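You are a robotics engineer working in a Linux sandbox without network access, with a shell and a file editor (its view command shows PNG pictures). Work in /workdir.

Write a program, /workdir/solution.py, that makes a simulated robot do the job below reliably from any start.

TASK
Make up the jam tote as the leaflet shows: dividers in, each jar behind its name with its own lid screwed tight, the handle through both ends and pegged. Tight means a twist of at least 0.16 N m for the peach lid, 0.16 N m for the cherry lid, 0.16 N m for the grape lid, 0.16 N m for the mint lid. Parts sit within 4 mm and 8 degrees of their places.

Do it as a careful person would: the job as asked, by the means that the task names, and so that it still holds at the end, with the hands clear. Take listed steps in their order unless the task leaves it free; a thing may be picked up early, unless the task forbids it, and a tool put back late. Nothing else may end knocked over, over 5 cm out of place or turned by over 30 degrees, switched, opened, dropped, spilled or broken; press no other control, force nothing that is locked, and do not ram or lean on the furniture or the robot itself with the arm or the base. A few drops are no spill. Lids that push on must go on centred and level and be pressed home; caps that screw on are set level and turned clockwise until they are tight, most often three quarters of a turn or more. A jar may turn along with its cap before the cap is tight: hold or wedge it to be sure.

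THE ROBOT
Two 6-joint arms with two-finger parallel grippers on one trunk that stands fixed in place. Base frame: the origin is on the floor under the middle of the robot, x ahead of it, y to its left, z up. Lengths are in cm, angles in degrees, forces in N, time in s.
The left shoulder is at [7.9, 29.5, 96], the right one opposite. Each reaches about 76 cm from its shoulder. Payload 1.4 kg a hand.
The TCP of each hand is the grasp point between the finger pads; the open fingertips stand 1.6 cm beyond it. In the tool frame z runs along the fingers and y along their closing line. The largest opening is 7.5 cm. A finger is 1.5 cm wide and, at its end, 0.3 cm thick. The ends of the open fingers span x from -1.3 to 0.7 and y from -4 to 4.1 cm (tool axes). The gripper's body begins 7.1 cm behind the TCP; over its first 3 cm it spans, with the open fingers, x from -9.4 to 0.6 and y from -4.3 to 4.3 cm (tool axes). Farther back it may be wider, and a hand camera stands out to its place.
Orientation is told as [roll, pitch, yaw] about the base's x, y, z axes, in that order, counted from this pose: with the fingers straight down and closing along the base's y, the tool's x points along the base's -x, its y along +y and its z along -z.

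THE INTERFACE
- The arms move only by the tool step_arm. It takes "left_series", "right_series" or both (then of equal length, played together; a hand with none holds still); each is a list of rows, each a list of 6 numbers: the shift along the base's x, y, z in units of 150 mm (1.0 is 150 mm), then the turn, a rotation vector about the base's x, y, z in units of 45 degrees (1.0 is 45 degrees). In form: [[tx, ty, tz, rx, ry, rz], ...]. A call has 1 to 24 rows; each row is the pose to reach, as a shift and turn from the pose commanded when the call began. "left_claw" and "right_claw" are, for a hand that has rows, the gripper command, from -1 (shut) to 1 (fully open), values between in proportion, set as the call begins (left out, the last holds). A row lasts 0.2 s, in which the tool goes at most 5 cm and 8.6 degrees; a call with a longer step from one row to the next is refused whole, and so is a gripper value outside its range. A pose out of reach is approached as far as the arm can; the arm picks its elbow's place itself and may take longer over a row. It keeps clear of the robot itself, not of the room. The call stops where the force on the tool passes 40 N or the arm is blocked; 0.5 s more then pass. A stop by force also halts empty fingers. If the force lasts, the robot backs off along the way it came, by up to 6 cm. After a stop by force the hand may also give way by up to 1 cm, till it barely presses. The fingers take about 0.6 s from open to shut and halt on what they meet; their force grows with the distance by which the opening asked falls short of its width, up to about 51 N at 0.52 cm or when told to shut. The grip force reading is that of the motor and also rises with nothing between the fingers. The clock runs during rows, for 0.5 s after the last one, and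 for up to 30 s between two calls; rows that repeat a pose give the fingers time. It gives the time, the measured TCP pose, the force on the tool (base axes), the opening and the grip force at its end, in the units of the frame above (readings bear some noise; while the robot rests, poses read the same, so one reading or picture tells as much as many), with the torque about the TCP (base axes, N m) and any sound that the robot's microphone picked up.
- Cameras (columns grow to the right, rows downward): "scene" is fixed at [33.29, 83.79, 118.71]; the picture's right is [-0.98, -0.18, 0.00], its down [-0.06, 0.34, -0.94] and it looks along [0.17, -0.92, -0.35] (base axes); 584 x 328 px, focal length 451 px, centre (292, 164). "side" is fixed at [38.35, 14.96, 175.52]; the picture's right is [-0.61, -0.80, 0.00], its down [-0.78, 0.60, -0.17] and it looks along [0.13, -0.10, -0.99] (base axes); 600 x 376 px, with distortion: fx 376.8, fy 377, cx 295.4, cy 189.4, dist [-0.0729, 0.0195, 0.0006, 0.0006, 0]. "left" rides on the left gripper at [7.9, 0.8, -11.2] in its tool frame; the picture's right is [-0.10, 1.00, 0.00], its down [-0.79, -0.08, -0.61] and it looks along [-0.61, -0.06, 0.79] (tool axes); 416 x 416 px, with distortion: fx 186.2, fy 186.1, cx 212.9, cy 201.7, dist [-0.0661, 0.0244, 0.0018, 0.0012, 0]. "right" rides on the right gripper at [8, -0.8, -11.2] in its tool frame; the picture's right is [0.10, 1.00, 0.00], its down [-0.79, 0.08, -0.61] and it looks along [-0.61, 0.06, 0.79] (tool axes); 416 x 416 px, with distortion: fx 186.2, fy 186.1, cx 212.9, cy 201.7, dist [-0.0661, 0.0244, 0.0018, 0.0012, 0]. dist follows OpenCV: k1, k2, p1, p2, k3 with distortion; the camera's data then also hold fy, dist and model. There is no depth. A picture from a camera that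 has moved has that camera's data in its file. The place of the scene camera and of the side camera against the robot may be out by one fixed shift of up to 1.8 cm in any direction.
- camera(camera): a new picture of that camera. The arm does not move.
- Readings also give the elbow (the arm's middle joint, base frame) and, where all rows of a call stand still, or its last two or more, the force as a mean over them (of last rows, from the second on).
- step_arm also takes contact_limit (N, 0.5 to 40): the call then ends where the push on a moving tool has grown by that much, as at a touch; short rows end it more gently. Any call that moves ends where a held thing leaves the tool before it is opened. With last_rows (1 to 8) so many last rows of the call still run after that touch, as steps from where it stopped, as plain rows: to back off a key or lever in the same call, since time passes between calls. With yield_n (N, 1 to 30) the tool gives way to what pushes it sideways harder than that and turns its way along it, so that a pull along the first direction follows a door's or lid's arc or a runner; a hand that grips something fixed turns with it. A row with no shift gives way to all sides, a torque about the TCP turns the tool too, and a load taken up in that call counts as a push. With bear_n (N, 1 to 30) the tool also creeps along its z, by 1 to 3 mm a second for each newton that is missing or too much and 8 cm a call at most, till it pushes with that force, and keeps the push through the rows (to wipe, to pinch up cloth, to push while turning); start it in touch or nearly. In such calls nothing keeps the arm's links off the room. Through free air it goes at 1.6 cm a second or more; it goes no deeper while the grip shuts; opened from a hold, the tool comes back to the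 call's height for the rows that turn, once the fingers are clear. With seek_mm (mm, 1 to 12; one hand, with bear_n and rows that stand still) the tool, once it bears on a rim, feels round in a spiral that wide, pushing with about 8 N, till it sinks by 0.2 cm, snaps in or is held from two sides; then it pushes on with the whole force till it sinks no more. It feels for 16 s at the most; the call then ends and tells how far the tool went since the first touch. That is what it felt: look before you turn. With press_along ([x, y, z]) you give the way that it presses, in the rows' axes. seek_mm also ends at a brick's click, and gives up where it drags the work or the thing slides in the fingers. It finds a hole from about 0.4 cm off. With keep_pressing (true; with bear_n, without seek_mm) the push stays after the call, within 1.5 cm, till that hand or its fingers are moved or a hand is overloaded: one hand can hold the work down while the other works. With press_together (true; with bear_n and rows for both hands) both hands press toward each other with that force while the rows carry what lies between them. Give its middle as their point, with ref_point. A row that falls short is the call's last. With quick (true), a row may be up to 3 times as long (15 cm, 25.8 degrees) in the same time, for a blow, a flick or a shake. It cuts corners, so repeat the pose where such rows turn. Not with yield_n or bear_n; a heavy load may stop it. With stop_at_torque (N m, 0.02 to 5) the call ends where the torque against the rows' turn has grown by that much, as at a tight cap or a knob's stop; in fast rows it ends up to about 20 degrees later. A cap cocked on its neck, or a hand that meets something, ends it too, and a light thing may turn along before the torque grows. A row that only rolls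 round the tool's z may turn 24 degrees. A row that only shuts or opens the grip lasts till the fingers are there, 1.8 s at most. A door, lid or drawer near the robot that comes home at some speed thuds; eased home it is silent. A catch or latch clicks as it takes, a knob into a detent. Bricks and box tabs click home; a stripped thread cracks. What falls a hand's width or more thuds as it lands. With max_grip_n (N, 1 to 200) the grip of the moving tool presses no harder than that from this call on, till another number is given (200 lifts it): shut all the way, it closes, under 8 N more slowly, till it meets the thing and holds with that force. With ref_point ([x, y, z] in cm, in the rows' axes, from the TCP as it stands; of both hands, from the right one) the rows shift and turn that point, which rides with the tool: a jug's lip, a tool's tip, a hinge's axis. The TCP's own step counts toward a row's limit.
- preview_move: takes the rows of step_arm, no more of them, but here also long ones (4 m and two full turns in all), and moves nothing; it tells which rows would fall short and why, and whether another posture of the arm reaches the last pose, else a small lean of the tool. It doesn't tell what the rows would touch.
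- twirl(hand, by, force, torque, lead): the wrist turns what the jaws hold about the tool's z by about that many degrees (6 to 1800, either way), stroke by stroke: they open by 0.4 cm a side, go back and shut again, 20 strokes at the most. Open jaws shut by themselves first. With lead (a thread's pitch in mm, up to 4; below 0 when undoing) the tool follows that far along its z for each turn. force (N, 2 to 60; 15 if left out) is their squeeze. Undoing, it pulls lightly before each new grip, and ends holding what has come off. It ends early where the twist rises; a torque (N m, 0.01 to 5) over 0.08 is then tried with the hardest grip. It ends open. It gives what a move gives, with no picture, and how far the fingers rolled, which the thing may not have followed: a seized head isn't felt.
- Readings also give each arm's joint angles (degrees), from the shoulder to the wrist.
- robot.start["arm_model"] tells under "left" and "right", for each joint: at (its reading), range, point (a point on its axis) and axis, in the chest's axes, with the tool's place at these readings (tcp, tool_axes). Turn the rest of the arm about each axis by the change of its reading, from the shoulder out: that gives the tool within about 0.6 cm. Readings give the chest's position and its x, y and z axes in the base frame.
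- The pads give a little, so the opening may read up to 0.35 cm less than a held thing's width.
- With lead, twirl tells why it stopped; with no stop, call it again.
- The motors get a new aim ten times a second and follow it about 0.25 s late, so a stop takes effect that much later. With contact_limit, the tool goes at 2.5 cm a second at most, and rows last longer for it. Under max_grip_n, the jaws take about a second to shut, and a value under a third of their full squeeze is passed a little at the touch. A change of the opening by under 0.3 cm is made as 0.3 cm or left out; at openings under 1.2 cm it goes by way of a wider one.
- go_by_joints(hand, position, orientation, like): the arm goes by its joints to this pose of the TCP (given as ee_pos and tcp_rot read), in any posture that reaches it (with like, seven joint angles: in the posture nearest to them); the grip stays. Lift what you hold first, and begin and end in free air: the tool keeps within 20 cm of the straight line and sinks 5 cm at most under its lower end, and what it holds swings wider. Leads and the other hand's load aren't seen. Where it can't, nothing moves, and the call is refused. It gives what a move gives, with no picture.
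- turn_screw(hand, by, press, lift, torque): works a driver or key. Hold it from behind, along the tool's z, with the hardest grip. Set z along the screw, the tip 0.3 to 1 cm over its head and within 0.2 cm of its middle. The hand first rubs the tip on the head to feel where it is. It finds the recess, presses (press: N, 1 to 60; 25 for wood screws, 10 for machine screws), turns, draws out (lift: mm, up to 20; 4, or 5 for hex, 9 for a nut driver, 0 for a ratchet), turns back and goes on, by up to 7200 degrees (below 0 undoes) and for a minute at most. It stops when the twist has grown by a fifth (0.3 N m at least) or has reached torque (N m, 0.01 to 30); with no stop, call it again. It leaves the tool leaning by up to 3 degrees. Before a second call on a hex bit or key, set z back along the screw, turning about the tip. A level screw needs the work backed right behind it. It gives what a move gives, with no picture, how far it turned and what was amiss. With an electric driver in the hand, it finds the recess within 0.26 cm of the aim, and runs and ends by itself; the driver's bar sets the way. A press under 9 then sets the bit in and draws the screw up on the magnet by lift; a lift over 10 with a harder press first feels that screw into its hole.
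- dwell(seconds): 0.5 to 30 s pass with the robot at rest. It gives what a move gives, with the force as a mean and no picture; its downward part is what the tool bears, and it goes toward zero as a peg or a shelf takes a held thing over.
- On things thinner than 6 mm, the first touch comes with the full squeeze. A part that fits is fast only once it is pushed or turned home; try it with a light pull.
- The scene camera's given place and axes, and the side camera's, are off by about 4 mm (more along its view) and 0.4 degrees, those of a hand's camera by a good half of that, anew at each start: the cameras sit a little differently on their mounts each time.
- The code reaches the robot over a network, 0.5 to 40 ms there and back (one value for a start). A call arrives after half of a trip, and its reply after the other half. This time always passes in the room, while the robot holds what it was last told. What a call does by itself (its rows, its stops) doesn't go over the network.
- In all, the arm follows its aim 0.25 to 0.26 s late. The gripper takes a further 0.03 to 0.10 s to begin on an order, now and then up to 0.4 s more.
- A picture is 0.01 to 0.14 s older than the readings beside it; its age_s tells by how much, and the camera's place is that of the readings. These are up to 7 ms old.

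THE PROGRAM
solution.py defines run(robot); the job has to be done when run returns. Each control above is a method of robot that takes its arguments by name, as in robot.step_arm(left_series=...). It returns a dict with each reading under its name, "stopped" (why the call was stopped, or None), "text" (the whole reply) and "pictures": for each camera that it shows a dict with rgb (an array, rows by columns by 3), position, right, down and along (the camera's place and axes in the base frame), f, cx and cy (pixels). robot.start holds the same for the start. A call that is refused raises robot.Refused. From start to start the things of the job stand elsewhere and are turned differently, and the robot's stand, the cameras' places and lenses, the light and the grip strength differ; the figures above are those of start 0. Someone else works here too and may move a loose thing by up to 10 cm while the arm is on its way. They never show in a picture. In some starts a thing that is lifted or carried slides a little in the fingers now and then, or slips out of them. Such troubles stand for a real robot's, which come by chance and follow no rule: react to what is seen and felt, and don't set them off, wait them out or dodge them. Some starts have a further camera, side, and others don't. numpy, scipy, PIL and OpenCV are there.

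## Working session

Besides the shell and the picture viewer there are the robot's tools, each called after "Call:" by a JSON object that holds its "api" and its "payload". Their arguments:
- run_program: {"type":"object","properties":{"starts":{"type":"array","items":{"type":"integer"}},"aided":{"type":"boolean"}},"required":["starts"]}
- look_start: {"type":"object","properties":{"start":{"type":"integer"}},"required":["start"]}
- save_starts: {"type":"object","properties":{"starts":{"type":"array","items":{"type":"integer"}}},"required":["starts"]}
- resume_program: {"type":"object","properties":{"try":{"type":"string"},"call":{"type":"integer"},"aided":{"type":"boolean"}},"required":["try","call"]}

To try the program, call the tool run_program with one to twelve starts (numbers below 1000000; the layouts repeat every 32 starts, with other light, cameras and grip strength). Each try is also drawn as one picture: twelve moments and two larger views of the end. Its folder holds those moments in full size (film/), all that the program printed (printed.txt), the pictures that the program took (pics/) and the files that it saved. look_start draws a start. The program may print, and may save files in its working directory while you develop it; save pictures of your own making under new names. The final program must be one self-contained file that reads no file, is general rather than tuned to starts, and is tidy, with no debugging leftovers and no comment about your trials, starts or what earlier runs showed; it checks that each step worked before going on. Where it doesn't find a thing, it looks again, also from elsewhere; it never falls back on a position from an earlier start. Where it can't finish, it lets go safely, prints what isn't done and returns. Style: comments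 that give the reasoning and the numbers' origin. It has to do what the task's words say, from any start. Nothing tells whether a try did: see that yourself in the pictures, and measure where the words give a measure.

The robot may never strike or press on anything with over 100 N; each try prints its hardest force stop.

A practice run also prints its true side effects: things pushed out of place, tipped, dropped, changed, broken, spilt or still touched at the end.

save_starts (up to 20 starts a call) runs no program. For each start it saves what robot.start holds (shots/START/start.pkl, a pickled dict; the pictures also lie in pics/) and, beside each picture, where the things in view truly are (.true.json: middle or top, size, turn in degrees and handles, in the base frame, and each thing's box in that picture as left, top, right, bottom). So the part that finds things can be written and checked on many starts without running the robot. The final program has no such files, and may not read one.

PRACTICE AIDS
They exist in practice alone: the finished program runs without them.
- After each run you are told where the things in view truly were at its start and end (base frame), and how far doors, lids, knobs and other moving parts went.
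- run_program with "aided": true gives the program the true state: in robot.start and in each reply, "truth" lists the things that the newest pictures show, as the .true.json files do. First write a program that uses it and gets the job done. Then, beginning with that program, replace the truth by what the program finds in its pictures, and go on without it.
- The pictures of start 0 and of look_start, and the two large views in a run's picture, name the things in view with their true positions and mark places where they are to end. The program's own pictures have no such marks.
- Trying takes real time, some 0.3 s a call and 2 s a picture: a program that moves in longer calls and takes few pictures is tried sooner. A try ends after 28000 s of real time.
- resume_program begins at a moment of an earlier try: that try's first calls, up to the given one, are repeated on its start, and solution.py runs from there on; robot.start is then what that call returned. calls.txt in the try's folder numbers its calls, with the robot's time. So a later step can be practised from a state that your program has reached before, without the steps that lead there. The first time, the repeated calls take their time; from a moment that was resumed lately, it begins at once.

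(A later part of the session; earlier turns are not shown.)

View /workdir/tmp/hands.png

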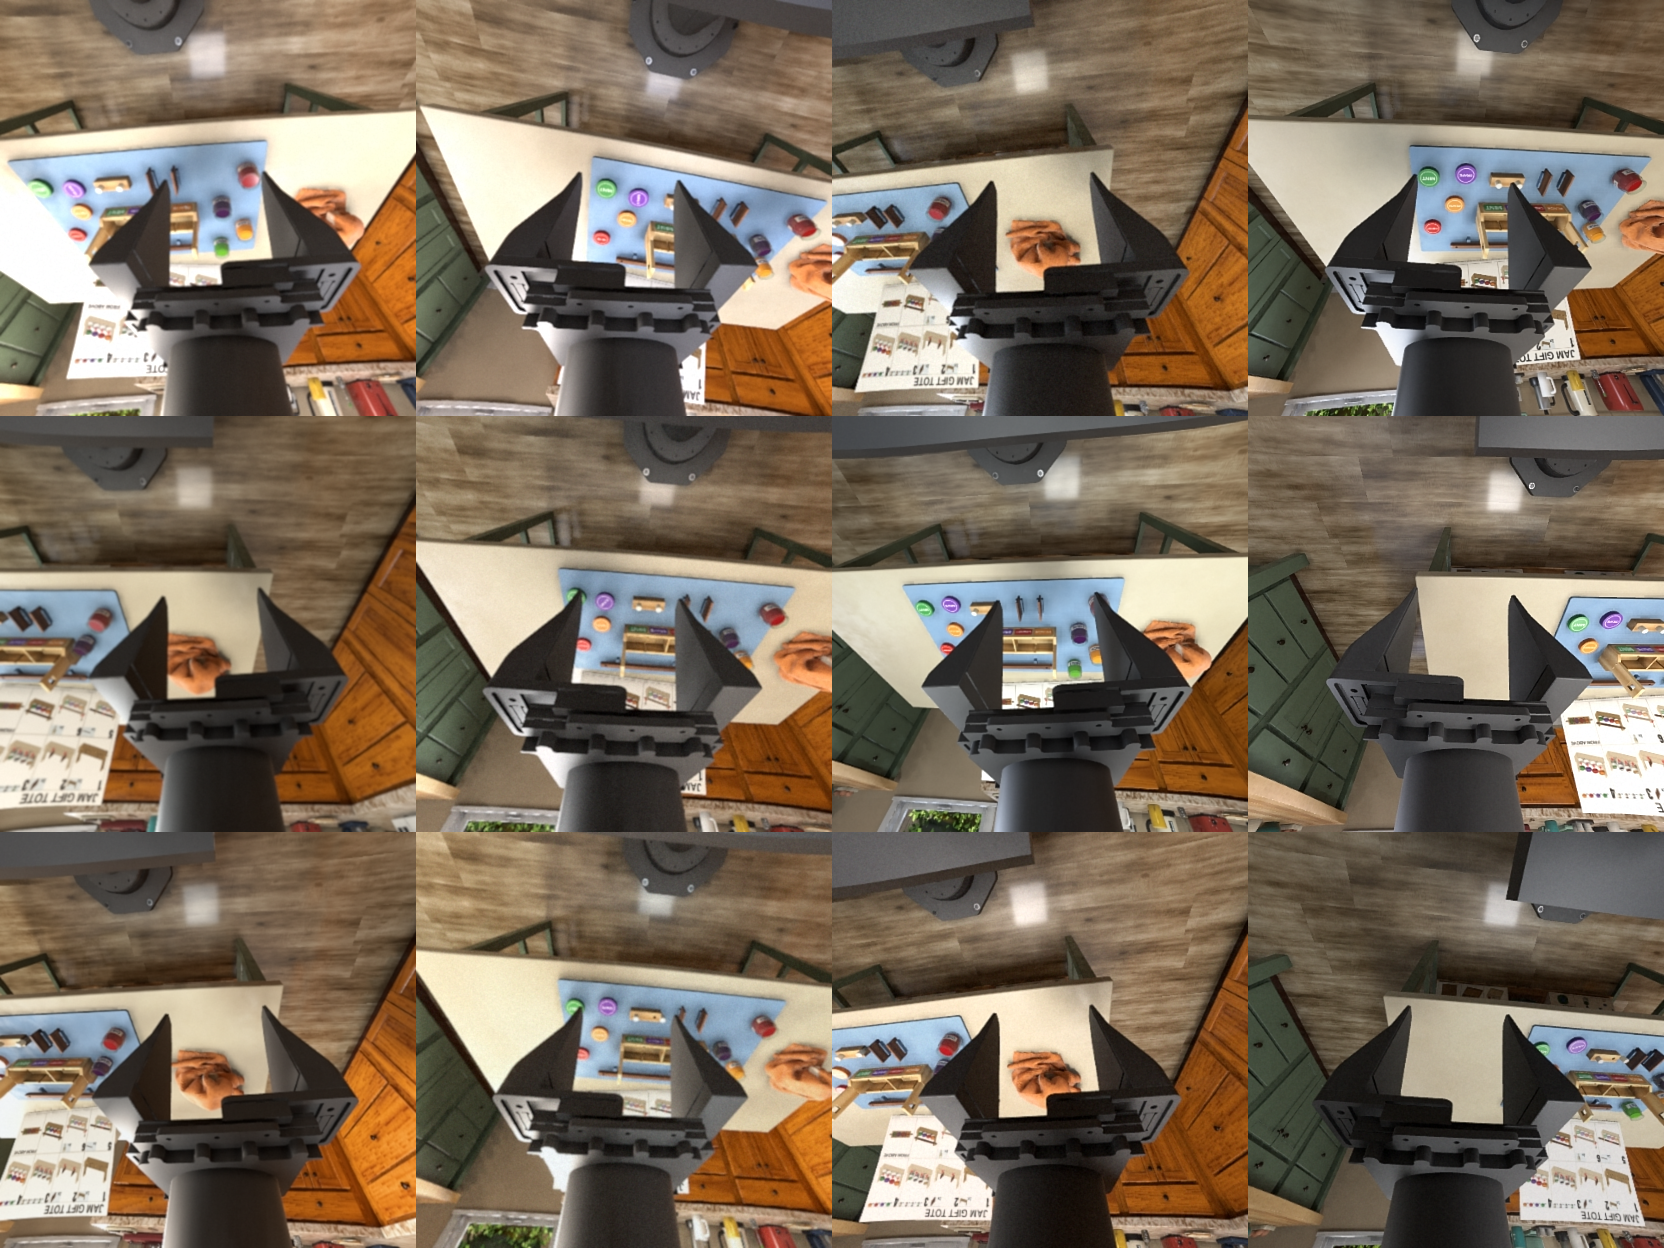

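View /workdir/runs/003_start9/pics/000_scene.png

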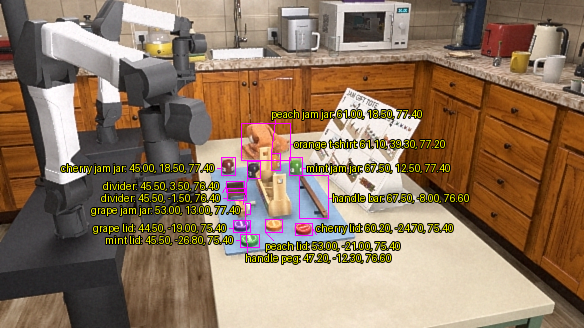

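```bash
cd /workdir; ls -R runs | head; for s in 5 8 9 11; do cat shots/$s/pics/000_side.true.json | python3 -c "
import json,sys
d=json.load(sys.stdin)
print([ (t['name'],t['centre']) for t in d['things']])"; done; python3 - <<'E'
import pickle
for s in range(32):
    d=pickle.load(open(f'/workdir/shots/{s}/start.pkl','rb'))
    p=d['pictures']
    print(s,[(k,p[k]['f'],p[k]['cx'],p[k]['cy'],list(map(float,p[k].get('dist',[])))[:2]) for k in ('left','right','side')])
E
```

```text
runs:
003_start9

runs/003_start9:
pics

runs/003_start9/pics:
000_left.json
000_left.png
000_right.json
[('divider', [45.5, 3.5, 76.4]), ('divider', [45.5, -1.5, 76.4]), ('peach jam jar', [61.0, 18.5, 77.4]), ('cherry jam jar', [45.0, 18.5, 77.4]), ('grape jam jar', [53.0, 13.0, 77.4]), ('mint jam jar', [67.5, 12.5, 77.4]), ('handle bar', [67.5, -8.0, 76.6]), ('handle peg', [44.9, -5.9, 76.6]), ('handle peg', [45.5, -12.2, 76.6]), ('peach lid', [53.0, -21.0, 75.4]), ('cherry lid', [61.0, -26.5, 75.4]), ('grape lid', [43.2, -18.3, 75.4]), ('mint lid', [45.5, -26.8, 75.4]), ('orange t-shirt', [61.1, 39.3, 77.2])]
[('divider', [45.5, 3.5, 76.4]), ('divider', [45.5, -1.5, 76.4]), ('peach jam jar', [61.0, 18.5, 77.4]), ('cherry jam jar', [46.8, 20.1, 77.4]), ('grape jam jar', [53.0, 13.0, 77.4]), ('mint jam jar', [67.5, 12.5, 77.4]), ('handle bar', [67.5, -8.0, 76.6]), ('handle peg', [46.5, -6.0, 76.6]), ('handle peg', [45.5, -12.2, 76.6]), ('peach lid', [53.0, -21.0, 75.4]), ('cherry lid', [61.0, -26.5, 75.4]), ('grape lid', [44.5, -19.0, 75.4]), ('mint lid', [45.5, -26.8, 75.4]), ('orange t-shirt', [61.1, 39.3, 77.2])]
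[('divider', [45.5, 3.5, 76.4]), ('divider', [45.5, -1.5, 76.4]), ('peach jam jar', [61.0, 18.5, 77.4]), ('cherry jam jar', [45.0, 18.5, 77.4]), ('grape jam jar', [53.0, 13.0, 77.4]), ('mint jam jar', [67.5, 12.5, 77.4]), ('handle bar', [67.5, -8.0, 76.6]), ('handle peg', [48.7, -7.1, 75.4]), ('handle peg', [47.2, -12.3, 76.6]), ('peach lid', [53.0, -21.0, 75.4]), ('cherry lid', [60.2, -24.7, 75.4]), ('grape lid', [44.5, -19.0, 75.4]), ('mint lid', [45.5, -26.8, 75.4]), ('orange t-shirt', [61.1, 39.3, 77.2])]
[('divider', [45.5, 3.5, 76.4]), ('divider', [45.5, -1.5, 76.4]), ('peach jam jar', [60.7, 19.9, 77.4]), ('cherry jam jar', [45.0, 18.5, 77.4]), ('grape jam jar', [53.0, 13.0, 77.4]), ('mint jam jar', [67.5, 12.5, 77.4]), ('handle bar', [67.5, -8.0, 76.6]), ('handle peg', [45.5, -7.8, 76.6]), ('handle peg', [49.0, -13.7, 75.4]), ('peach lid', [54.3, -19.8, 75.4]), ('cherry lid', [61.0, -26.5, 75.4]), ('grape lid', [44.5, -19.0, 75.4]), ('mint lid', [45.5, -26.8, 75.4]), ('orange t-shirt', [61.1, 39.3, 77.2]), ('wooden tote', [56.0, -4.0, 81.1]), ('prep board', [56.0, -4.0, 75.4])]
0 [('left', 186.2, 212.9, 201.7, [-0.0661, 0.0244]), ('right', 186.2, 212.9, 201.7, [-0.0661, 0.0244]), ('side', 376.8, 295.4, 189.4, [-0.0729, 0.0195])]
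1 [('left', 186.2, 212.9, 201.7, [-0.0661, 0.0244]), ('right', 186.2, 212.9, 201.7, [-0.0661, 0.0244]), ('side', 312.3, 295.4, 189.4, [-0.0729, 0.0195])]
2 [('left', 186.2, 212.9, 201.7, [-0.0661, 0.0244]), ('right', 186.2, 212.9, 201.7, [-0.0661, 0.0244]), ('side', 370.4, 295.4, 189.4, [-0.0729, 0.0195])]
3 [('left', 186.2, 212.9, 201.7, [-0.0661, 0.0244]), ('right', 186.2, 212.9, 201.7, [-0.0661, 0.0244]), ('side', 429.5, 295.4, 189.4, [-0.0729, 0.0195])]
4 [('left', 186.2, 212.9, 201.7, [-0.0661, 0.0244]), ('right', 186.2, 212.9, 201.7, [-0.0661, 0.0244]), ('side', 474.2, 295.4, 189.4, [-0.0729, 0.0195])]
5 [('left', 186.2, 212.9, 201.7, [-0.0661, 0.0244]), ('right', 186.2, 212.9, 201.7, [-0.0661, 0.0244]), ('side', 353.9, 295.4, 189.4, [-0.0729, 0.0195])]
6 [('left', 186.2, 212.9, 201.7, [-0.0661, 0.0244]), ('right', 186.2, 212.9, 201.7, [-0.0661, 0.0244]), ('side', 357.9, 295.4, 189.4, [-0.0729, 0.0195])]
7 [('left', 186.2, 212.9, 201.7, [-0.0661, 0.0244]), ('right', 186.2, 212.9, 201.7, [-0.0661, 0.0244]), ('side', 364.9, 295.4, 189.4, [-0.0729, 0.0195])]
8 [('left', 186.2, 212.9, 201.7, [-0.0661, 0.0244]), ('right', 186.2, 212.9, 201.7, [-0.0661, 0.0244]), ('side', 474.2, 295.4, 189.4, [-0.0729, 0.0195])]
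9 [('left', 186.2, 212.9, 201.7, [-0.0661, 0.0244]), ('right', 186.2, 212.9, 201.7, [-0.0661, 0.0244]), ('side', 443.8, 295.4, 189.4, [-0.0729, 0.0195])]
10 [('left', 186.2, 212.9, 201.7, [-0.0661, 0.0244]), ('right', 186.2, 212.9, 201.7, [-0.0661, 0.0244]), ('side', 403.8, 295.4, 189.4, [-0.0729, 0.0195])]
11 [('left', 186.2, 212.9, 201.7, [-0.0661, 0.0244]), ('right', 186.2, 212.9, 201.7, [-0.0661, 0.0244]), ('side', 368.0, 295.4, 189.4, [-0.0729, 0.0195])]
12 [('left', 186.2, 212.9, 201.7, [-0.0661, 0.0244]), ('right', 186.2, 212.9, 201.7, [-0.0661, 0.0244]), ('side', 418.9, 295.4, 189.4, [-0.0729, 0.0195])]
13 [('left', 186.2, 212.9, 201.7, [-0.0661, 0.0244]), ('right', 186.2, 212.9, 201.7, [-0.0661, 0.0244]), ('side', 376.3, 295.4, 189.4, [-0.0729, 0.0195])]
14 [('left', 186.2, 212.9, 201.7, [-0.0661, 0.0244]), ('right', 186.2, 212.9, 201.7, [-0.0661, 0.0244]), ('side', 429.9, 295.4, 189.4, [-0.0729, 0.0195])]
15 [('left', 186.2, 212.9, 201.7, [-0.0661, 0.0244]), ('right', 186.2, 212.9, 201.7, [-0.0661, 0.0244]), ('side', 384.6, 295.4, 189.4, [-0.0729, 0.0195])]
16 [('left', 186.2, 212.9, 201.7, [-0.0661, 0.0244]), ('right', 186.2, 212.9, 201.7, [-0.0661, 0.0244]), ('side', 427.9, 295.4, 189.4, [-0.0729, 0.0195])]
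17 [('left', 186.2, 212.9, 201.7, [-0.0661, 0.0244]), ('right', 186.2, 212.9, 201.7, [-0.0661, 0.0244]), ('side', 401.3, 295.4, 189.4, [-0.0729, 0.0195])]
18 [('left', 186.2, 212.9, 201.7, [-0.0661, 0.0244]), ('right', 186.2, 212.9, 201.7, [-0.0661, 0.0244]), ('side', 409.9, 295.4, 189.4, [-0.0729, 0.0195])]
19 [('left', 186.2, 212.9, 201.7, [-0.0661, 0.0244]), ('right', 186.2, 212.9, 201.7, [-0.0661, 0.0244]), ('side', 474.2, 295.4, 189.4, [-0.0729, 0.0195])]
20 [('left', 186.2, 212.9, 201.7, [-0.0661, 0.0244]), ('right', 186.2, 212.9, 201.7, [-0.0661, 0.0244]), ('side', 376.0, 295.4, 189.4, [-0.0729, 0.0195])]
21 [('left', 186.2, 212.9, 201.7, [-0.0661, 0.0244]), ('right', 186.2, 212.9, 201.7, [-0.0661, 0.0244]), ('side', 341.5, 295.4, 189.4, [-0.0729, 0.0195])]
22 [('left', 186.2, 212.9, 201.7, [-0.0661, 0.0244]), ('right', 186.2, 212.9, 201.7, [-0.0661, 0.0244]), ('side', 427.9, 295.4, 189.4, [-0.0729, 0.0195])]
23 [('left', 186.2, 212.9, 201.7, [-0.0661, 0.0244]), ('right', 186.2, 212.9, 201.7, [-0.0661, 0.0244]), ('side', 372.6, 295.4, 189.4, [-0.0729, 0.0195])]
24 [('left', 186.2, 212.9, 201.7, [-0.0661, 0.0244]), ('right', 186.2, 212.9, 201.7, [-0.0661, 0.0244]), ('side', 410.0, 295.4, 189.4, [-0.0729, 0.0195])]
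25 [('left', 186.2, 212.9, 201.7, [-0.0661, 0.0244]), ('right', 186.2, 212.9, 201.7, [-0.0661, 0.0244]), ('side', 385.8, 295.4, 189.4, [-0.0729, 0.0195])]
26 [('left', 186.2, 212.9, 201.7, [-0.0661, 0.0244]), ('right', 186.2, 212.9, 201.7, [-0.0661, 0.0244]), ('side', 474.2, 295.4, 189.4, [-0.0729, 0.0195])]
27 [('left', 186.2, 212.9, 201.7, [-0.0661, 0.0244]), ('right', 186.2, 212.9, 201.7, [-0.0661, 0.0244]), ('side', 334.1, 295.4, 189.4, [-0.0729, 0.0195])]
28 [('left', 186.2, 212.9, 201.7, [-0.0661, 0.0244]), ('right', 186.2, 212.9, 201.7, [-0.0661, 0.0244]), ('side', 304.9, 295.4, 189.4, [-0.0729, 0.0195])]
29 [('left', 186.2, 212.9, 201.7, [-0.0661, 0.0244]), ('right', 186.2, 212.9, 201.7, [-0.0661, 0.0244]), ('side', 316.5, 295.4, 189.4, [-0.0729, 0.0195])]
30 [('left', 186.2, 212.9, 201.7, [-0.0661, 0.0244]), ('right', 186.2, 212.9, 201.7, [-0.0661, 0.0244]), ('side', 474.2, 295.4, 189.4, [-0.0729, 0.0195])]
31 [('left', 186.2, 212.9, 201.7, [-0.0661, 0.0244]), ('right', 186.2, 212.9, 201.7, [-0.0661, 0.0244]), ('side', 415.6, 295.4, 189.4, [-0.0729, 0.0195])]
```

```bash
cd /workdir; cat > tools/explib.py <<'E'
import numpy as np, pickle, time
from scipy.spatial.transform import Rotation as Rot
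R0=np.diag([-1.,1,-1])
def rpy2R(r): return Rot.from_euler('xyz',r,degrees=True).as_matrix()@R0
class X:
    def __init__(s,robot):
        s.r=robot; s.last=robot.start; s.log=[('start',{},robot.start)]
        s.cmd={h:s.read(h) for h in('left','right')}
    def read(s,h): return np.array(s.last[h+'_ee_pos'],float),rpy2R(s.last[h+'_tcp_rot'])
    def call(s,name,tag='',**kw):
        t=time.time()
        o=getattr(s.r,name)(**kw)
        if 'left_ee_pos' in o: s.last=o
        s.log.append((name,dict(kw,tag=tag,cmd={h:(s.cmd[h][0].copy(),s.cmd[h][1].copy()) for h in s.cmd}),o))
        return o
    def move(s,h,p,rpy=None,step=3.0,astep=7,hold=1,claw=None,tag='',**kw):
        p=np.array(p,float); p0,Ra=s.cmd[h]
        Rb=Ra if rpy is None else rpy2R(rpy)
        rv=Rot.from_matrix(Rb@Ra.T).as_rotvec(degrees=True); d=p-p0
        n=max(1,int(np.ceil(max(np.linalg.norm(d)/step,np.linalg.norm(rv)/astep))))
        if n+hold>24:
            Rm=Rot.from_rotvec(rv/2,degrees=True).as_matrix()@Ra
            s.move(h,p0+d/2,Rot.from_matrix(Rm@R0).as_euler('xyz',degrees=True),step,astep,0,claw,tag,**kw)
            return s.move(h,p,rpy,step,astep,hold,claw,tag,**kw)
        rows=[list(np.r_[d/15,rv/45]*min(1,(i+1)/n)) for i in range(n+hold)]
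        rows=[[float(v) for v in r] for r in rows]
        kw[h+'_series']=rows
        if claw is not None: kw[h+'_claw']=claw
        s.cmd[h]=(p,Rb)
        o=s.call('step_arm',tag,**kw)
        print(tag,h,'cmd',np.round(p,2),rpy,'->',o[h+'_ee_pos'],o[h+'_tcp_rot'],'F',o[h+'_ft_force'],'gap',o[h+'_finger_gap'],o['stopped'],'t',o['clock'],list(o['pictures']))
        return o
    def pic(s,c,tag=''): return s.call('camera',tag,camera=c)
    def save(s): pickle.dump(s.log,open('log.pkl','wb'))
E
cat tools/explib.py > solution.py; cat >> solution.py <<'E'
def run(robot):
    x=X(robot)
    print([a for a in dir(robot) if not a.startswith('_')])
    print(robot.start.keys())
    o=x.move('right',[30,-40,102],[0,0,0]); print(o['text']); print(o.keys())
    o=x.pic('left'); print(o['text']); print(o.keys())
    for p,r in [([52,20,102],[0,0,0]),([60,6,104],[0,0,0]),([58,6,95],[0,0,0]),([56,6,92],[0,0,0]),([50,6,92],[0,0,0]),([46,6,88],[0,0,0]),([44,11,84],[0,0,0]),([44,0,84],[0,0,0]),
                ([50,6,95],[0,0,0]),([58,6,95],[0,25,0]),([60,6,93],[0,35,0]),([60,12,93],[0,25,0]),([56,12,95],[0,0,-45]),([56,12,93],[0,0,-90]),([56,22,93],[0,0,-90]),([56,22,88],[0,0,-90]),([56,22,98],[0,0,-45]),
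                ([56,24,90],[0,0,0]),([47,28,85],[0,0,0]),([47,28,98],[0,0,0]),([67,10,98],[0,0,0]),([67,12,86],[0,0,0]),([67,10,98],[0,0,0]),([35,40,100],[0,0,0])]:
        x.move('left',p,r); x.pic('left')
    x.pic('side'); x.pic('scene')
    x.save()
E
```

```text
(no output)
```

Call:
{"api": "run_program", "payload": {"starts": [0], "aided": true}}

```text
start 0: the program ran to its end; ended at 42 s after 52 calls; force stops 0; side effects: none; picture: runs/004_start0/film.png
truly, at the start (base frame, cm): divider middle [45.5, 13.5, 76.4], turned -90.0 degrees; divider middle [45.5, 8.5, 76.4], turned -90.0 degrees; peach jam jar middle [61.0, 28.5, 77.4], turned -90.0 degrees; cherry jam jar middle [45.0, 28.5, 77.4], turned -90.0 degrees; grape jam jar middle [53.0, 23.0, 77.4], turned -90.0 degrees; mint jam jar middle [67.5, 22.5, 77.4], turned -90.0 degrees; handle bar middle [67.5, 2.0, 76.6], turned -90.0 degrees; handle peg middle [45.5, 2.2, 76.6], turned -90.0 degrees; handle peg middle [45.5, -2.2, 76.6], turned -90.0 degrees; peach lid middle [53.0, -11.0, 75.4], turned -90.0 degrees; cherry lid middle [61.0, -16.5, 75.4], turned -90.0 degrees; grape lid middle [46.4, -9.5, 75.4], turned -173.0 degrees; mint lid middle [45.5, -16.8, 75.4], turned -90.0 degrees; wooden tote middle [56.0, 6.0, 81.1], turned -90.0 degrees; prep board middle [56.0, 6.0, 75.4], turned -90.0 degrees; orange t-shirt middle [61.1, 49.3, 77.2], its own corners (two of the hem, then the upper outer ends) [[61.6, 41.4, 74.1], [60.7, 48.6, 74.1], [70.9, 54.2, 74.1], [53.4, 43.8, 74.1]], the middle of its top edge [63.3, 57.7, 74.5], 21% lying open
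truly, at the end (base frame, cm): divider middle [45.5, 13.5, 76.4], turned -90.0 degrees; divider middle [45.5, 8.5, 76.4], turned -90.0 degrees; peach jam jar middle [61.0, 28.5, 77.4], turned -90.0 degrees; cherry jam jar middle [45.0, 28.5, 77.4], turned -90.0 degrees; grape jam jar middle [53.0, 23.0, 77.4], turned -90.0 degrees; mint jam jar middle [67.5, 22.5, 77.4], turned -90.0 degrees; handle bar middle [67.5, 2.0, 76.6], turned -90.0 degrees; handle peg middle [45.5, 2.2, 76.6], turned -90.0 degrees; handle peg middle [45.5, -2.2, 76.6], turned -90.0 degrees; peach lid middle [53.0, -11.0, 75.4], turned -90.0 degrees; cherry lid middle [61.0, -16.5, 75.4], turned -90.0 degrees; grape lid middle [46.4, -9.5, 75.4], turned -173.0 degrees; mint lid middle [45.5, -16.8, 75.4], turned -90.0 degrees
-0.3, 1.4, -0.7] F [1.3, -1.2, 0.7] gap 7.51 None t 7.5 []
 left cmd [50.  6. 92.] [0, 0, 0] -> [31.51, 19.97, 87.58] [-0.5, 0.8, -0.9] F [2.1, 0.2, 0.1] gap 7.51 None t 8.6 []
 left cmd [46.  6. 88.] [0, 0, 0] -> [27.37, 20.04, 83.57] [-0.3, 1.2, -0.8] F [2.3, -0.5, -0.6] gap 7.51 None t 9.7 []
 left cmd [44. 11. 84.] [0, 0, 0] -> [25.38, 24.79, 79.68] [-0.5, 0.5, 0.2] F [1.3, -0.7, -0.4] gap 7.51 None t 11.0 []
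 left cmd [44.  0. 84.] [0, 0, 0] -> [25.46, 14.05, 79.72] [-1.5, -1.2, -1.1] F [-1.1, 1.5, -0.5] gap 7.51 None t 12.5 []
 left cmd [50.  6. 95.] [0, 0, 0] -> [31.43, 19.75, 89.68] [-0.3, 0.2, 0.2] F [0.9, 0.7, -1.6] gap 7.51 None t 14.2 []
 left cmd [58.  6. 95.] [0, 25, 0] -> [38.5, 19.96, 90.55] [-0.2, 17.3, 0.0] F [-2.6, 1.3, 0.4] gap 7.51 None t 15.6 []
 left cmd [60.  6. 93.] [0, 35, 0] -> [38.13, 20.0, 90.77] [-0.2, 18.4, -0.1] F [-2.7, -0.2, -0.3] gap 7.51 None t 16.3 []
 left cmd [60. 12. 93.] [0, 25, 0] -> [37.85, 25.99, 90.19] [-0.8, 11.4, 0.7] F [1.3, 0.1, 0.8] gap 7.51 None t 17.4 []
 left cmd [56. 12. 95.] [0, 0, -45] -> [34.01, 26.3, 92.33] [-0.9, -13.7, -43.8] F [2.2, 0.8, -0.2] gap 7.51 None t 19.8 []
 left cmd [56. 12. 93.] [0, 0, -90] -> [34.73, 26.28, 90.95] [1.4, -14.9, -89.5] F [-0.7, -0.2, 1.3] gap 7.51 None t 21.9 []
 left cmd [56. 22. 93.] [0, 0, -90] -> [33.75, 36.03, 90.3] [-0.5, -15.0, -89.6] F [-1.4, -0.1, 0.4] gap 7.51 None t 23.4 []
 left cmd [56. 22. 88.] [0, 0, -90] -> [34.12, 36.1, 85.99] [-0.7, -15.0, -89.9] F [1.0, 0.3, 0.1] gap 7.51 None t 24.5 []
 left cmd [56. 22. 98.] [0, 0, -45] -> [33.93, 35.84, 94.34] [-1.7, -14.8, -46.5] F [-0.4, -1.4, -1.3] gap 7.51 None t 26.6 []
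 left cmd [56. 24. 90.] [0, 0, 0] -> [34.27, 37.85, 88.11] [-0.8, -15.7, -1.8] F [-0.3, -0.1, 0.1] gap 7.51 None t 28.8 []
 left cmd [47. 28. 85.] [0, 0, 0] -> [24.8, 42.06, 82.3] [-1.0, -13.4, 0.5] F [1.3, 0.5, -0.1] gap 7.51 None t 30.3 []
 left cmd [47. 28. 98.] [0, 0, 0] -> [24.92, 42.15, 94.56] [-0.4, -14.4, 0.0] F [1.0, -0.8, -1.4] gap 7.51 None t 32.0 []
 left cmd [67. 10. 98.] [0, 0, 0] -> [44.93, 24.11, 95.41] [-1.2, -16.0, -1.0] F [-2.5, 1.1, -1.0] gap 7.51 None t 34.5 []
 left cmd [67. 12. 86.] [0, 0, 0] -> [45.08, 25.96, 84.24] [-0.7, -15.4, 0.1] F [-0.2, -1.2, 0.8] gap 7.51 None t 36.2 []
 left cmd [67. 10. 98.] [0, 0, 0] -> [45.1, 24.2, 94.03] [-0.8, -13.8, -0.8] F [-0.5, 0.1, -1.3] gap 7.51 None t 38.0 []
 left cmd [ 35.  40. 100.] [0, 0, 0] -> [12.72, 54.05, 97.13] [-0.2, -14.5, 0.4] F [0.3, -0.7, -2.3] gap 7.51 None t 41.7 []
```

```bash
cd /workdir; ls runs/004_start0 runs/004_start0/*/ | head -60; head -c 5000 runs/004_start0/printed.txt; head -20 runs/004_start0/calls.txt
```

```text
runs/004_start0:
calls.txt
film
film.png
log.pkl
pics
printed.txt
solution.py

runs/004_start0/film/:
00_0s.png
01_6s.png
02_6s.png
03_13s.png
04_20s.png
05_27s.png
06_27s.png
07_32s.png
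08_38s.png
09_42s.png
10_42s.png
11_42s.png

runs/004_start0/pics/:
000_left.json
000_left.png
000_right.json
000_right.png
000_scene.json
000_scene.png
000_side.json
000_side.png
002_left.json
002_left.png
004_left.json
004_left.png
006_left.json
006_left.png
009_left.json
009_left.png
011_left.json
011_left.png
013_left.json
013_left.png
015_left.json
015_left.png
017_left.json
017_left.png
020_left.json
020_left.png
022_left.json
022_left.png
024_left.json
024_left.png
026_left.json
026_left.png
028_left.json
028_left.png
031_left.json
031_left.png
['Refused', 'start']
dict_keys(['stopped', 'text', 'clock', 'left_ee_pos', 'left_tcp_rot', 'left_ft_force', 'left_wrist_torque', 'left_finger_gap', 'left_gripper_force', 'left_joint angles', 'left_elbow', 'right_ee_pos', 'right_tcp_rot', 'right_ft_force', 'right_wrist_torque', 'right_finger_gap', 'right_gripper_force', 'right_joint angles', 'right_elbow', 'chest position', 'chest axes', 'truth', 'pictures', 'arm_model'])
 right cmd [ 30. -40. 102.] [0, 0, 0] -> [29.94, -39.72, 101.93] [-0.3, -0.3, -0.8] F [-2.3, 1.6, -1.8] gap 7.51 None t 2.8 []
clock: 2.8
left_ee_pos: [33.23, 21.32, 98.28]
left_tcp_rot: [-0.7, -0.1, -0.4]
left_ft_force: [0.1, 0.0, 0.3]
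left_wrist_torque: [-0.01, 0.0, 0.02]
left_finger_gap: 7.51
left_gripper_force: 0.2
left_joint angles: [15.1, 11.9, 0.0, 90.8, 77.0, 89.3, 14.7]
left_elbow: [13.21, 28.1, 121.79]
right_ee_pos: [29.94, -39.72, 101.93]
right_tcp_rot: [-0.3, -0.3, -0.8]
right_ft_force: [-2.3, 1.6, -1.8]
right_wrist_torque: [0.0, -0.04, 0.0]
right_finger_gap: 7.51
right_gripper_force: 0.1
right_joint angles: [-19.0, 6.3, 0.0, 89.0, 84.4, 90.2, -18.1]
right_elbow: [10.62, -31.6, 122.2]
right joints allow a turn about the tool's z of: [140.0, -100.0]
chest position: [-0.0, 0.0, 96.0]
chest axes: [[1.0, 0.0, 0.0], [0.0, 1.0, 0.0], [0.0, 0.0, 1.0]]
dict_keys(['stopped', 'text', 'clock', 'left_ee_pos', 'left_tcp_rot', 'left_ft_force', 'left_wrist_torque', 'left_finger_gap', 'left_gripper_force', 'left_joint angles', 'left_elbow', 'right_ee_pos', 'right_tcp_rot', 'right_ft_force', 'right_wrist_torque', 'right_finger_gap', 'right_gripper_force', 'right_joint angles', 'right_elbow', "right joints allow a turn about the tool's z of", 'chest position', 'chest axes', 'truth', 'pictures'])
taken
dict_keys(['stopped', 'text', 'taken', 'truth', 'pictures'])
 left cmd [ 52.  20. 102.] [0, 0, 0] -> [41.21, 20.35, 99.88] [-1.0, -1.5, 0.2] F [-3.4, 0.0, -1.7] gap 7.51 None t 4.1 []
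 left cmd [ 60.   6. 104.] [0, 0, 0] -> [41.5, 20.07, 99.88] [-1.0, -1.6, -0.1] F [-3.0, 0.8, -1.8] gap 7.51 None t 4.8 []
 left cmd [58.  6. 95.] [0, 0, 0] -> [39.36, 20.33, 90.13] [-0.3, 1.4, -0.5] F [3.1, -0.8, 0.3] gap 7.51 None t 6.3 []
 left cmd [56.  6. 92.] [0, 0, 0] -> [37.28, 20.22, 87.12] [-0.3, 1.4, -0.7] F [1.3, -1.2, 0.7] gap 7.51 None t 7.5 []
 left cmd [50.  6. 92.] [0, 0, 0] -> [31.51, 19.97, 87.58] [-0.5, 0.8, -0.9] F [2.1, 0.2, 0.1] gap 7.51 None t 8.6 []
 left cmd [46.  6. 88.] [0, 0, 0] -> [27.37, 20.04, 83.57] [-0.3, 1.2, -0.8] F [2.3, -0.5, -0.6] gap 7.51 None t 9.7 []
 left cmd [44. 11. 84.] [0, 0, 0] -> [25.38, 24.79, 79.68] [-0.5, 0.5, 0.2] F [1.3, -0.7, -0.4] gap 7.51 None t 11.0 []
 left cmd [44.  0. 84.] [0, 0, 0] -> [25.46, 14.05, 79.72] [-1.5, -1.2, -1.1] F [-1.1, 1.5, -0.5] gap 7.51 None t 12.5 []
 left cmd [50.  6. 95.] [0, 0, 0] -> [31.43, 19.75, 89.68] [-0.3, 0.2, 0.2] F [0.9, 0.7, -1.6] gap 7.51 None t 14.2 []
 left cmd [58.  6. 95.] [0, 25, 0] -> [38.5, 19.96, 90.55] [-0.2, 17.3, 0.0] F [-2.6, 1.3, 0.4] gap 7.51 None t 15.6 []
 left cmd [60.  6. 93.] [0, 35, 0] -> [38.13, 20.0, 90.77] [-0.2, 18.4, -0.1] F [-2.7, -0.2, -0.3] gap 7.51 None t 16.3 []
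 left cmd [60. 12. 93.] [0, 25, 0] -> [37.85, 25.99, 90.19] [-0.8, 11.4, 0.7] F [1.3, 0.1, 0.8] gap 7.51 None t 17.4 []
 left cmd [56. 12. 95.] [0, 0, -45] -> [34.01, 26.3, 92.33] [-0.9, -13.7, -43.8] F [2.2, 0.8, -0.2] gap 7.51 None t 19.8 []
 left cmd [56. 12. 93.] [0, 0, -90] -> [34.73, 26.28, 90.95] [1.4, -14.9, -89.5] F [-0.7, -0.2, 1.3] gap 7.51 None t 21.9 []
 left cmd [56. 22. 93.] [0, 0, -90] -> [33.75, 36.03, 90.3] [-0.5, -15.0, -89.6] F [-1.4, -0.1, 0.4] gap 7.51 None t 23.4 []
 left cmd [56. 22. 88.] [0, 0, -90] -> [34.12, 36.1, 85.99] [-0.7, -15.0, -89.9] F [1.0, 0.3, 0.1] gap 7.51 None t 24.5 []
 left cmd [56. 22. 98.] [0, 0, -45] -> [33.93, 35.84, 94.34] [-1.7, -14.8, -46.5] F [-0.4, -1.4, -1.3] gap 7.51 None t 26.6 []
 left cmd [56. 24. 90.] [0, 0, 0] -> [34.27, 37.85, 88.11] [-0.8, -15.7, -1.8] F [-0.3, -0.1, 0.1] gap 7.51 None t 28.8 []
 left cmd [47. 28. 85.] [0, 0, 0] -> [24.8, 42.06, 82.3] [-1.0, -13.4, 0.5] F [1.3, 0.5, -0.1] gap 7.51 None t 30.3 []
 left cmd [47. 28. 98.] [0, 0, 0] -> [24.92, 42.15, 94.56] [-0.4, -14.4, 0.0] F [1.0, -0.8, -1.4] gap 7.51 None t 32.0 []
 left cmd [67. 10. 98.] [0, 0, 0] -> [44.93, 24.11, 95.41] [-1.2, -16.0, -1.0] F [-2.5, 1.1, -1.0] gap 7.51 None t 34.5 []
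 left cmd [67. 12. 86.] [0, 0, 0] -> [45.08, 25.96, 84.24] [-0.7, -15.4, 0.1] F [-0.2, -1.2, 0.8] gap 7.51 None t 36.2 []
 left cmd [67. 10. 98.] [0, 0, 0] -> [45.1, 24.2, 94.03] [-0.8, -13.8, -0.8] F [-0.5, 0.1, -1.3] gap 7.51 None t 38.0 []
 left cmd [ 35.  40. 100.] [0, 0, 0] -> [12.72, 54.05, 97.13] [-0.2, -14.5, 0.4] F [0.3, -0.7, -2.3] gap 7.51 None t 41.7 []
1 2.8 s step_arm
2 2.8 s camera
3 4.1 s step_arm
4 4.1 s camera
5 4.8 s step_arm
6 4.8 s camera
7 6.3 s step_arm
8 6.3 s camera
9 7.5 s step_arm
10 7.5 s camera
11 8.6 s step_arm
12 8.6 s camera
13 9.7 s step_arm
14 9.7 s camera
15 11.0 s step_arm
16 11.0 s camera
17 12.5 s step_arm
18 12.5 s camera
19 14.2 s step_arm
20 14.2 s camera
```

```bash
cd /workdir; python3 - <<'E'
import pickle
L=pickle.load(open('runs/004_start0/log.pkl','rb'))
for i in (3,5,7,21,23,25):
    print(i,L[i][0],L[i][1]['cmd']['left'][0]); print(L[i][2]['text']); print()
print(L[4][2]['truth'])
E
```

```text
3 step_arm [ 52.  20. 102.]
clock: 4.1
left_ee_pos: [41.21, 20.35, 99.88]
left_tcp_rot: [-1.0, -1.5, 0.2]
left_ft_force: [-3.4, 0.0, -1.7]
left_wrist_torque: [-0.02, 0.0, 0.03]
left_finger_gap: 7.51
left_gripper_force: 0.1
left_joint angles: [13.4, 30.5, 0.0, 61.2, 86.6, 89.4, 13.6]
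left_elbow: [21.0, 26.38, 118.79]
left hand out of reach, approached as far as the arm can: row 4 (row 4: joint 4 at its end (1 is at the shoulder); short by 2.9 cm and 0.0 degrees)
right_ee_pos: [29.9, -39.72, 101.95]
right_tcp_rot: [-0.3, -0.2, -0.6]
right_ft_force: [-1.9, 0.8, -1.7]
right_wrist_torque: [0.0, -0.01, -0.03]
right_finger_gap: 7.51
right_gripper_force: 0.1
right_joint angles: [-19.0, 6.3, 0.0, 88.9, 84.5, 90.2, -18.4]
right_elbow: [10.62, -31.6, 122.2]
left joints allow a turn about the tool's z of: [130.0, -110.0]
chest position: [-0.0, 0.0, 96.0]
chest axes: [[1.0, 0.0, 0.0], [0.0, 1.0, 0.0], [0.0, 0.0, 1.0]]

5 step_arm [ 60.   6. 104.]
clock: 4.8
left_ee_pos: [41.5, 20.07, 99.88]
left_tcp_rot: [-1.0, -1.6, -0.1]
left_ft_force: [-3.0, 0.8, -1.8]
left_wrist_torque: [-0.01, -0.02, -0.02]
left_finger_gap: 7.51
left_gripper_force: 0.0
left_joint angles: [13.8, 31.4, 0.0, 59.8, 87.0, 89.4, 13.6]
left_elbow: [21.32, 26.31, 118.48]
left hand out of reach, approached as far as the arm can: row 1 (row 1: joint 4 at its end (1 is at the shoulder); short by 1.9 cm and 0.0 degrees)
right_ee_pos: [29.91, -39.73, 101.96]
right_tcp_rot: [-0.3, -0.2, -0.6]
right_ft_force: [-1.4, 1.2, -1.2]
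right_wrist_torque: [0.0, 0.0, -0.02]
right_finger_gap: 7.51
right_gripper_force: 0.0
right_joint angles: [-19.0, 6.3, 0.0, 88.9, 84.5, 90.2, -18.4]
right_elbow: [10.62, -31.6, 122.2]
left joints allow a turn about the tool's z of: [130.0, -100.0]
chest position: [-0.0, 0.0, 96.0]
chest axes: [[1.0, 0.0, 0.0], [0.0, 1.0, 0.0], [0.0, 0.0, 1.0]]

7 step_arm [58.  6. 95.]
clock: 6.3
left_ee_pos: [39.36, 20.33, 90.13]
left_tcp_rot: [-0.3, 1.4, -0.5]
left_ft_force: [3.1, -0.8, 0.3]
left_wrist_torque: [0.0, 0.06, -0.02]
left_finger_gap: 7.51
left_gripper_force: 0.0
left_joint angles: [14.2, 29.0, 0.0, 86.2, 66.0, 89.4, 13.7]
left_elbow: [20.4, 26.4, 119.08]
right_ee_pos: [29.92, -39.73, 101.96]
right_tcp_rot: [-0.3, -0.3, -0.6]
right_ft_force: [-2.0, 0.6, -1.4]
right_wrist_torque: [-0.02, -0.01, -0.04]
right_finger_gap: 7.51
right_gripper_force: 0.0
right_joint angles: [-19.0, 6.3, 0.0, 88.9, 84.5, 90.2, -18.4]
right_elbow: [10.62, -31.6, 122.2]
left joints allow a turn about the tool's z of: [140.0, -100.0]
chest position: [-0.0, 0.0, 96.0]
chest axes: [[1.0, 0.0, 0.0], [0.0, 1.0, 0.0], [0.0, 0.0, 1.0]]

21 step_arm [58.  6. 95.]
clock: 15.6
left_ee_pos: [38.5, 19.96, 90.55]
left_tcp_rot: [-0.2, 17.3, 0.0]
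left_ft_force: [-2.6, 1.3, 0.4]
left_wrist_torque: [0.05, -0.04, 0.04]
left_finger_gap: 7.51
left_gripper_force: 0.1
left_joint angles: [13.5, 42.8, 0.0, 68.1, 85.9, 85.8, 12.9]
left_elbow: [25.4, 25.4, 115.41]
left hand out of reach, approached as far as the arm can: row 4 (row 4: joint 4 at its end (1 is at the shoulder); short by 1.6 cm and 5.0 degrees)
right_ee_pos: [29.98, -39.78, 102.01]
right_tcp_rot: [-0.3, -0.4, -0.6]
right_ft_force: [-0.8, 1.4, -1.7]
right_wrist_torque: [-0.06, 0.03, -0.03]
right_finger_gap: 7.51
right_gripper_force: 0.1
right_joint angles: [-19.0, 6.3, 0.0, 88.7, 84.5, 90.2, -18.4]
right_elbow: [10.69, -31.6, 122.2]
left joints allow a turn about the tool's z of: [130.0, -110.0]
chest position: [-0.0, 0.0, 96.0]
chest axes: [[1.0, 0.0, 0.0], [0.0, 1.0, 0.0], [0.0, 0.0, 1.0]]

23 step_arm [60.  6. 93.]
clock: 16.3
left_ee_pos: [38.13, 20.0, 90.77]
left_tcp_rot: [-0.2, 18.4, -0.1]
left_ft_force: [-2.7, -0.2, -0.3]
left_wrist_torque: [0.01, -0.02, -0.01]
left_finger_gap: 7.51
left_gripper_force: 0.0
left_joint angles: [13.5, 42.8, 0.0, 68.1, 86.9, 85.6, 12.7]
left_elbow: [25.4, 25.4, 115.41]
left hand out of reach, approached as far as the arm can: row 1 (row 1: joint 4 at its end (1 is at the shoulder); short by 1.2 cm and 5.0 degrees)
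right_ee_pos: [29.98, -39.78, 102.02]
right_tcp_rot: [-0.3, -0.4, -0.6]
right_ft_force: [-1.4, 1.0, -0.3]
right_wrist_torque: [-0.04, -0.02, 0.0]
right_finger_gap: 7.51
right_gripper_force: 0.0
right_joint angles: [-19.0, 6.4, 0.0, 88.7, 84.6, 90.2, -18.4]
right_elbow: [10.69, -31.6, 122.2]
left joints allow a turn about the tool's z of: [130.0, -110.0]
chest position: [-0.0, 0.0, 96.0]
chest axes: [[1.0, 0.0, 0.0], [0.0, 1.0, 0.0], [0.0, 0.0, 1.0]]

25 step_arm [60. 12. 93.]
clock: 17.4
left_ee_pos: [37.85, 25.99, 90.19]
left_tcp_rot: [-0.8, 11.4, 0.7]
left_ft_force: [1.3, 0.1, 0.8]
left_wrist_torque: [-0.01, 0.03, 0.0]
left_finger_gap: 7.51
left_gripper_force: 0.1
left_joint angles: [5.3, 33.0, 0.0, 82.7, 75.5, 88.0, 5.9]
left_elbow: [22.28, 28.5, 118.09]
right_ee_pos: [29.99, -39.78, 102.02]
right_tcp_rot: [-0.3, -0.4, -0.6]
right_ft_force: [-1.7, 0.9, -1.2]
right_wrist_torque: [-0.01, 0.0, -0.03]
right_finger_gap: 7.51
right_gripper_force: 0.1
right_joint angles: [-19.0, 6.4, 0.0, 88.6, 84.6, 90.2, -18.4]
right_elbow: [10.69, -31.6, 122.2]
left joints allow a turn about the tool's z of: [130.0, -110.0]
chest position: [-0.0, 0.0, 96.0]
chest axes: [[1.0, 0.0, 0.0], [0.0, 1.0, 0.0], [0.0, 0.0, 1.0]]

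[{'name': 'divider', 'centre': [45.5, 13.5, 76.4], 'size': [0.4, 5.6, 3.2], 'yaw': -90.0, 'tilt': 0, 'foot_top_z': [74.8, 78.0]}, {'name': 'divider', 'centre': [45.5, 8.5, 76.4], 'size': [0.4, 5.6, 3.2], 'yaw': -90.0, 'tilt': 0, 'foot_top_z': [74.8, 78.0]}, {'name': 'peach jam jar', 'centre': [61.0, 28.5, 77.4], 'size': [4.4, 4.4, 5.2], 'yaw': -90.0, 'tilt': 0, 'foot_top_z': [74.8, 80.0]}, {'name': 'cherry jam jar', 'centre': [45.0, 28.5, 77.4], 'size': [4.4, 4.4, 5.2], 'yaw': -90.0, 'tilt': 0, 'foot_top_z': [74.8, 80.0]}, {'name': 'grape jam jar', 'centre': [53.0, 23.0, 77.4], 'size': [4.4, 4.4, 5.2], 'yaw': -90.0, 'tilt': 0, 'foot_top_z': [74.8, 80.0]}, {'name': 'mint jam jar', 'centre': [67.5, 22.5, 77.4], 'size': [4.4, 4.4, 5.2], 'yaw': -90.0, 'tilt': 0, 'foot_top_z': [74.8, 80.0]}, {'name': 'handle bar', 'centre': [67.5, 2.0, 76.6], 'size': [27.4, 1.4, 1.2], 'yaw': -90.0, 'tilt': 0, 'foot_top_z': [76.0, 77.2]}, {'name': 'handle peg', 'centre': [45.5, 2.2, 76.6], 'size': [1.3, 1.3, 3.3], 'yaw': -90.0, 'tilt': 0, 'foot_top_z': [75.0, 78.3]}, {'name': 'handle peg', 'centre': [45.5, -2.2, 76.6], 'size': [1.3, 1.3, 3.3], 'yaw': -90.0, 'tilt': 0, 'foot_top_z': [75.0, 78.3]}, {'name': 'peach lid', 'centre': [53.0, -11.0, 75.4], 'size': [4.6, 4.6, 1.2], 'yaw': -90.0, 'tilt': 0, 'foot_top_z': [74.8, 76.0]}, {'name': 'cherry lid', 'centre': [61.0, -16.5, 75.4], 'size': [4.6, 4.6, 1.2], 'yaw': -90.0, 'tilt': 0, 'foot_top_z': [74.8, 76.0]}, {'name': 'grape lid', 'centre': [46.4, -9.5, 75.4], 'size': [4.6, 4.6, 1.2], 'yaw': -173.0, 'tilt': 0, 'foot_top_z': [74.8, 76.0]}, {'name': 'mint lid', 'centre': [45.5, -16.8, 75.4], 'size': [4.6, 4.6, 1.2], 'yaw': -90.0, 'tilt': 0, 'foot_top_z': [74.8, 76.0]}, {'name': 'wooden tote', 'centre': [56.0, 6.0, 81.1], 'size': [22.4, 6.5, 12.6],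 'yaw': -90.0, 'tilt': 0, 'foot_top_z': [74.8, 87.4]}, {'name': 'prep board', 'centre': [56.0, 6.0, 75.4], 'size': [53.0, 34.0, 2.8], 'yaw': -90.0, 'tilt': 0, 'foot_top_z': [74.0, 76.8]}, {'name': 'orange t-shirt', 'centre': [61.1, 49.3, 77.2], 'corners': [[56.0, 39.2, 74.4], [72.9, 54.0, 74.8], [65.5, 59.1, 74.2], [51.2, 42.2, 74.4]], 'top_z': 85.1, 'own_corners': [[61.6, 41.4, 74.1], [60.7, 48.6, 74.1], [70.9, 54.2, 74.1], [53.4, 43.8, 74.1]], 'lies_open': 0.21, 'neck': [63.3, 57.7, 74.5]}]
```

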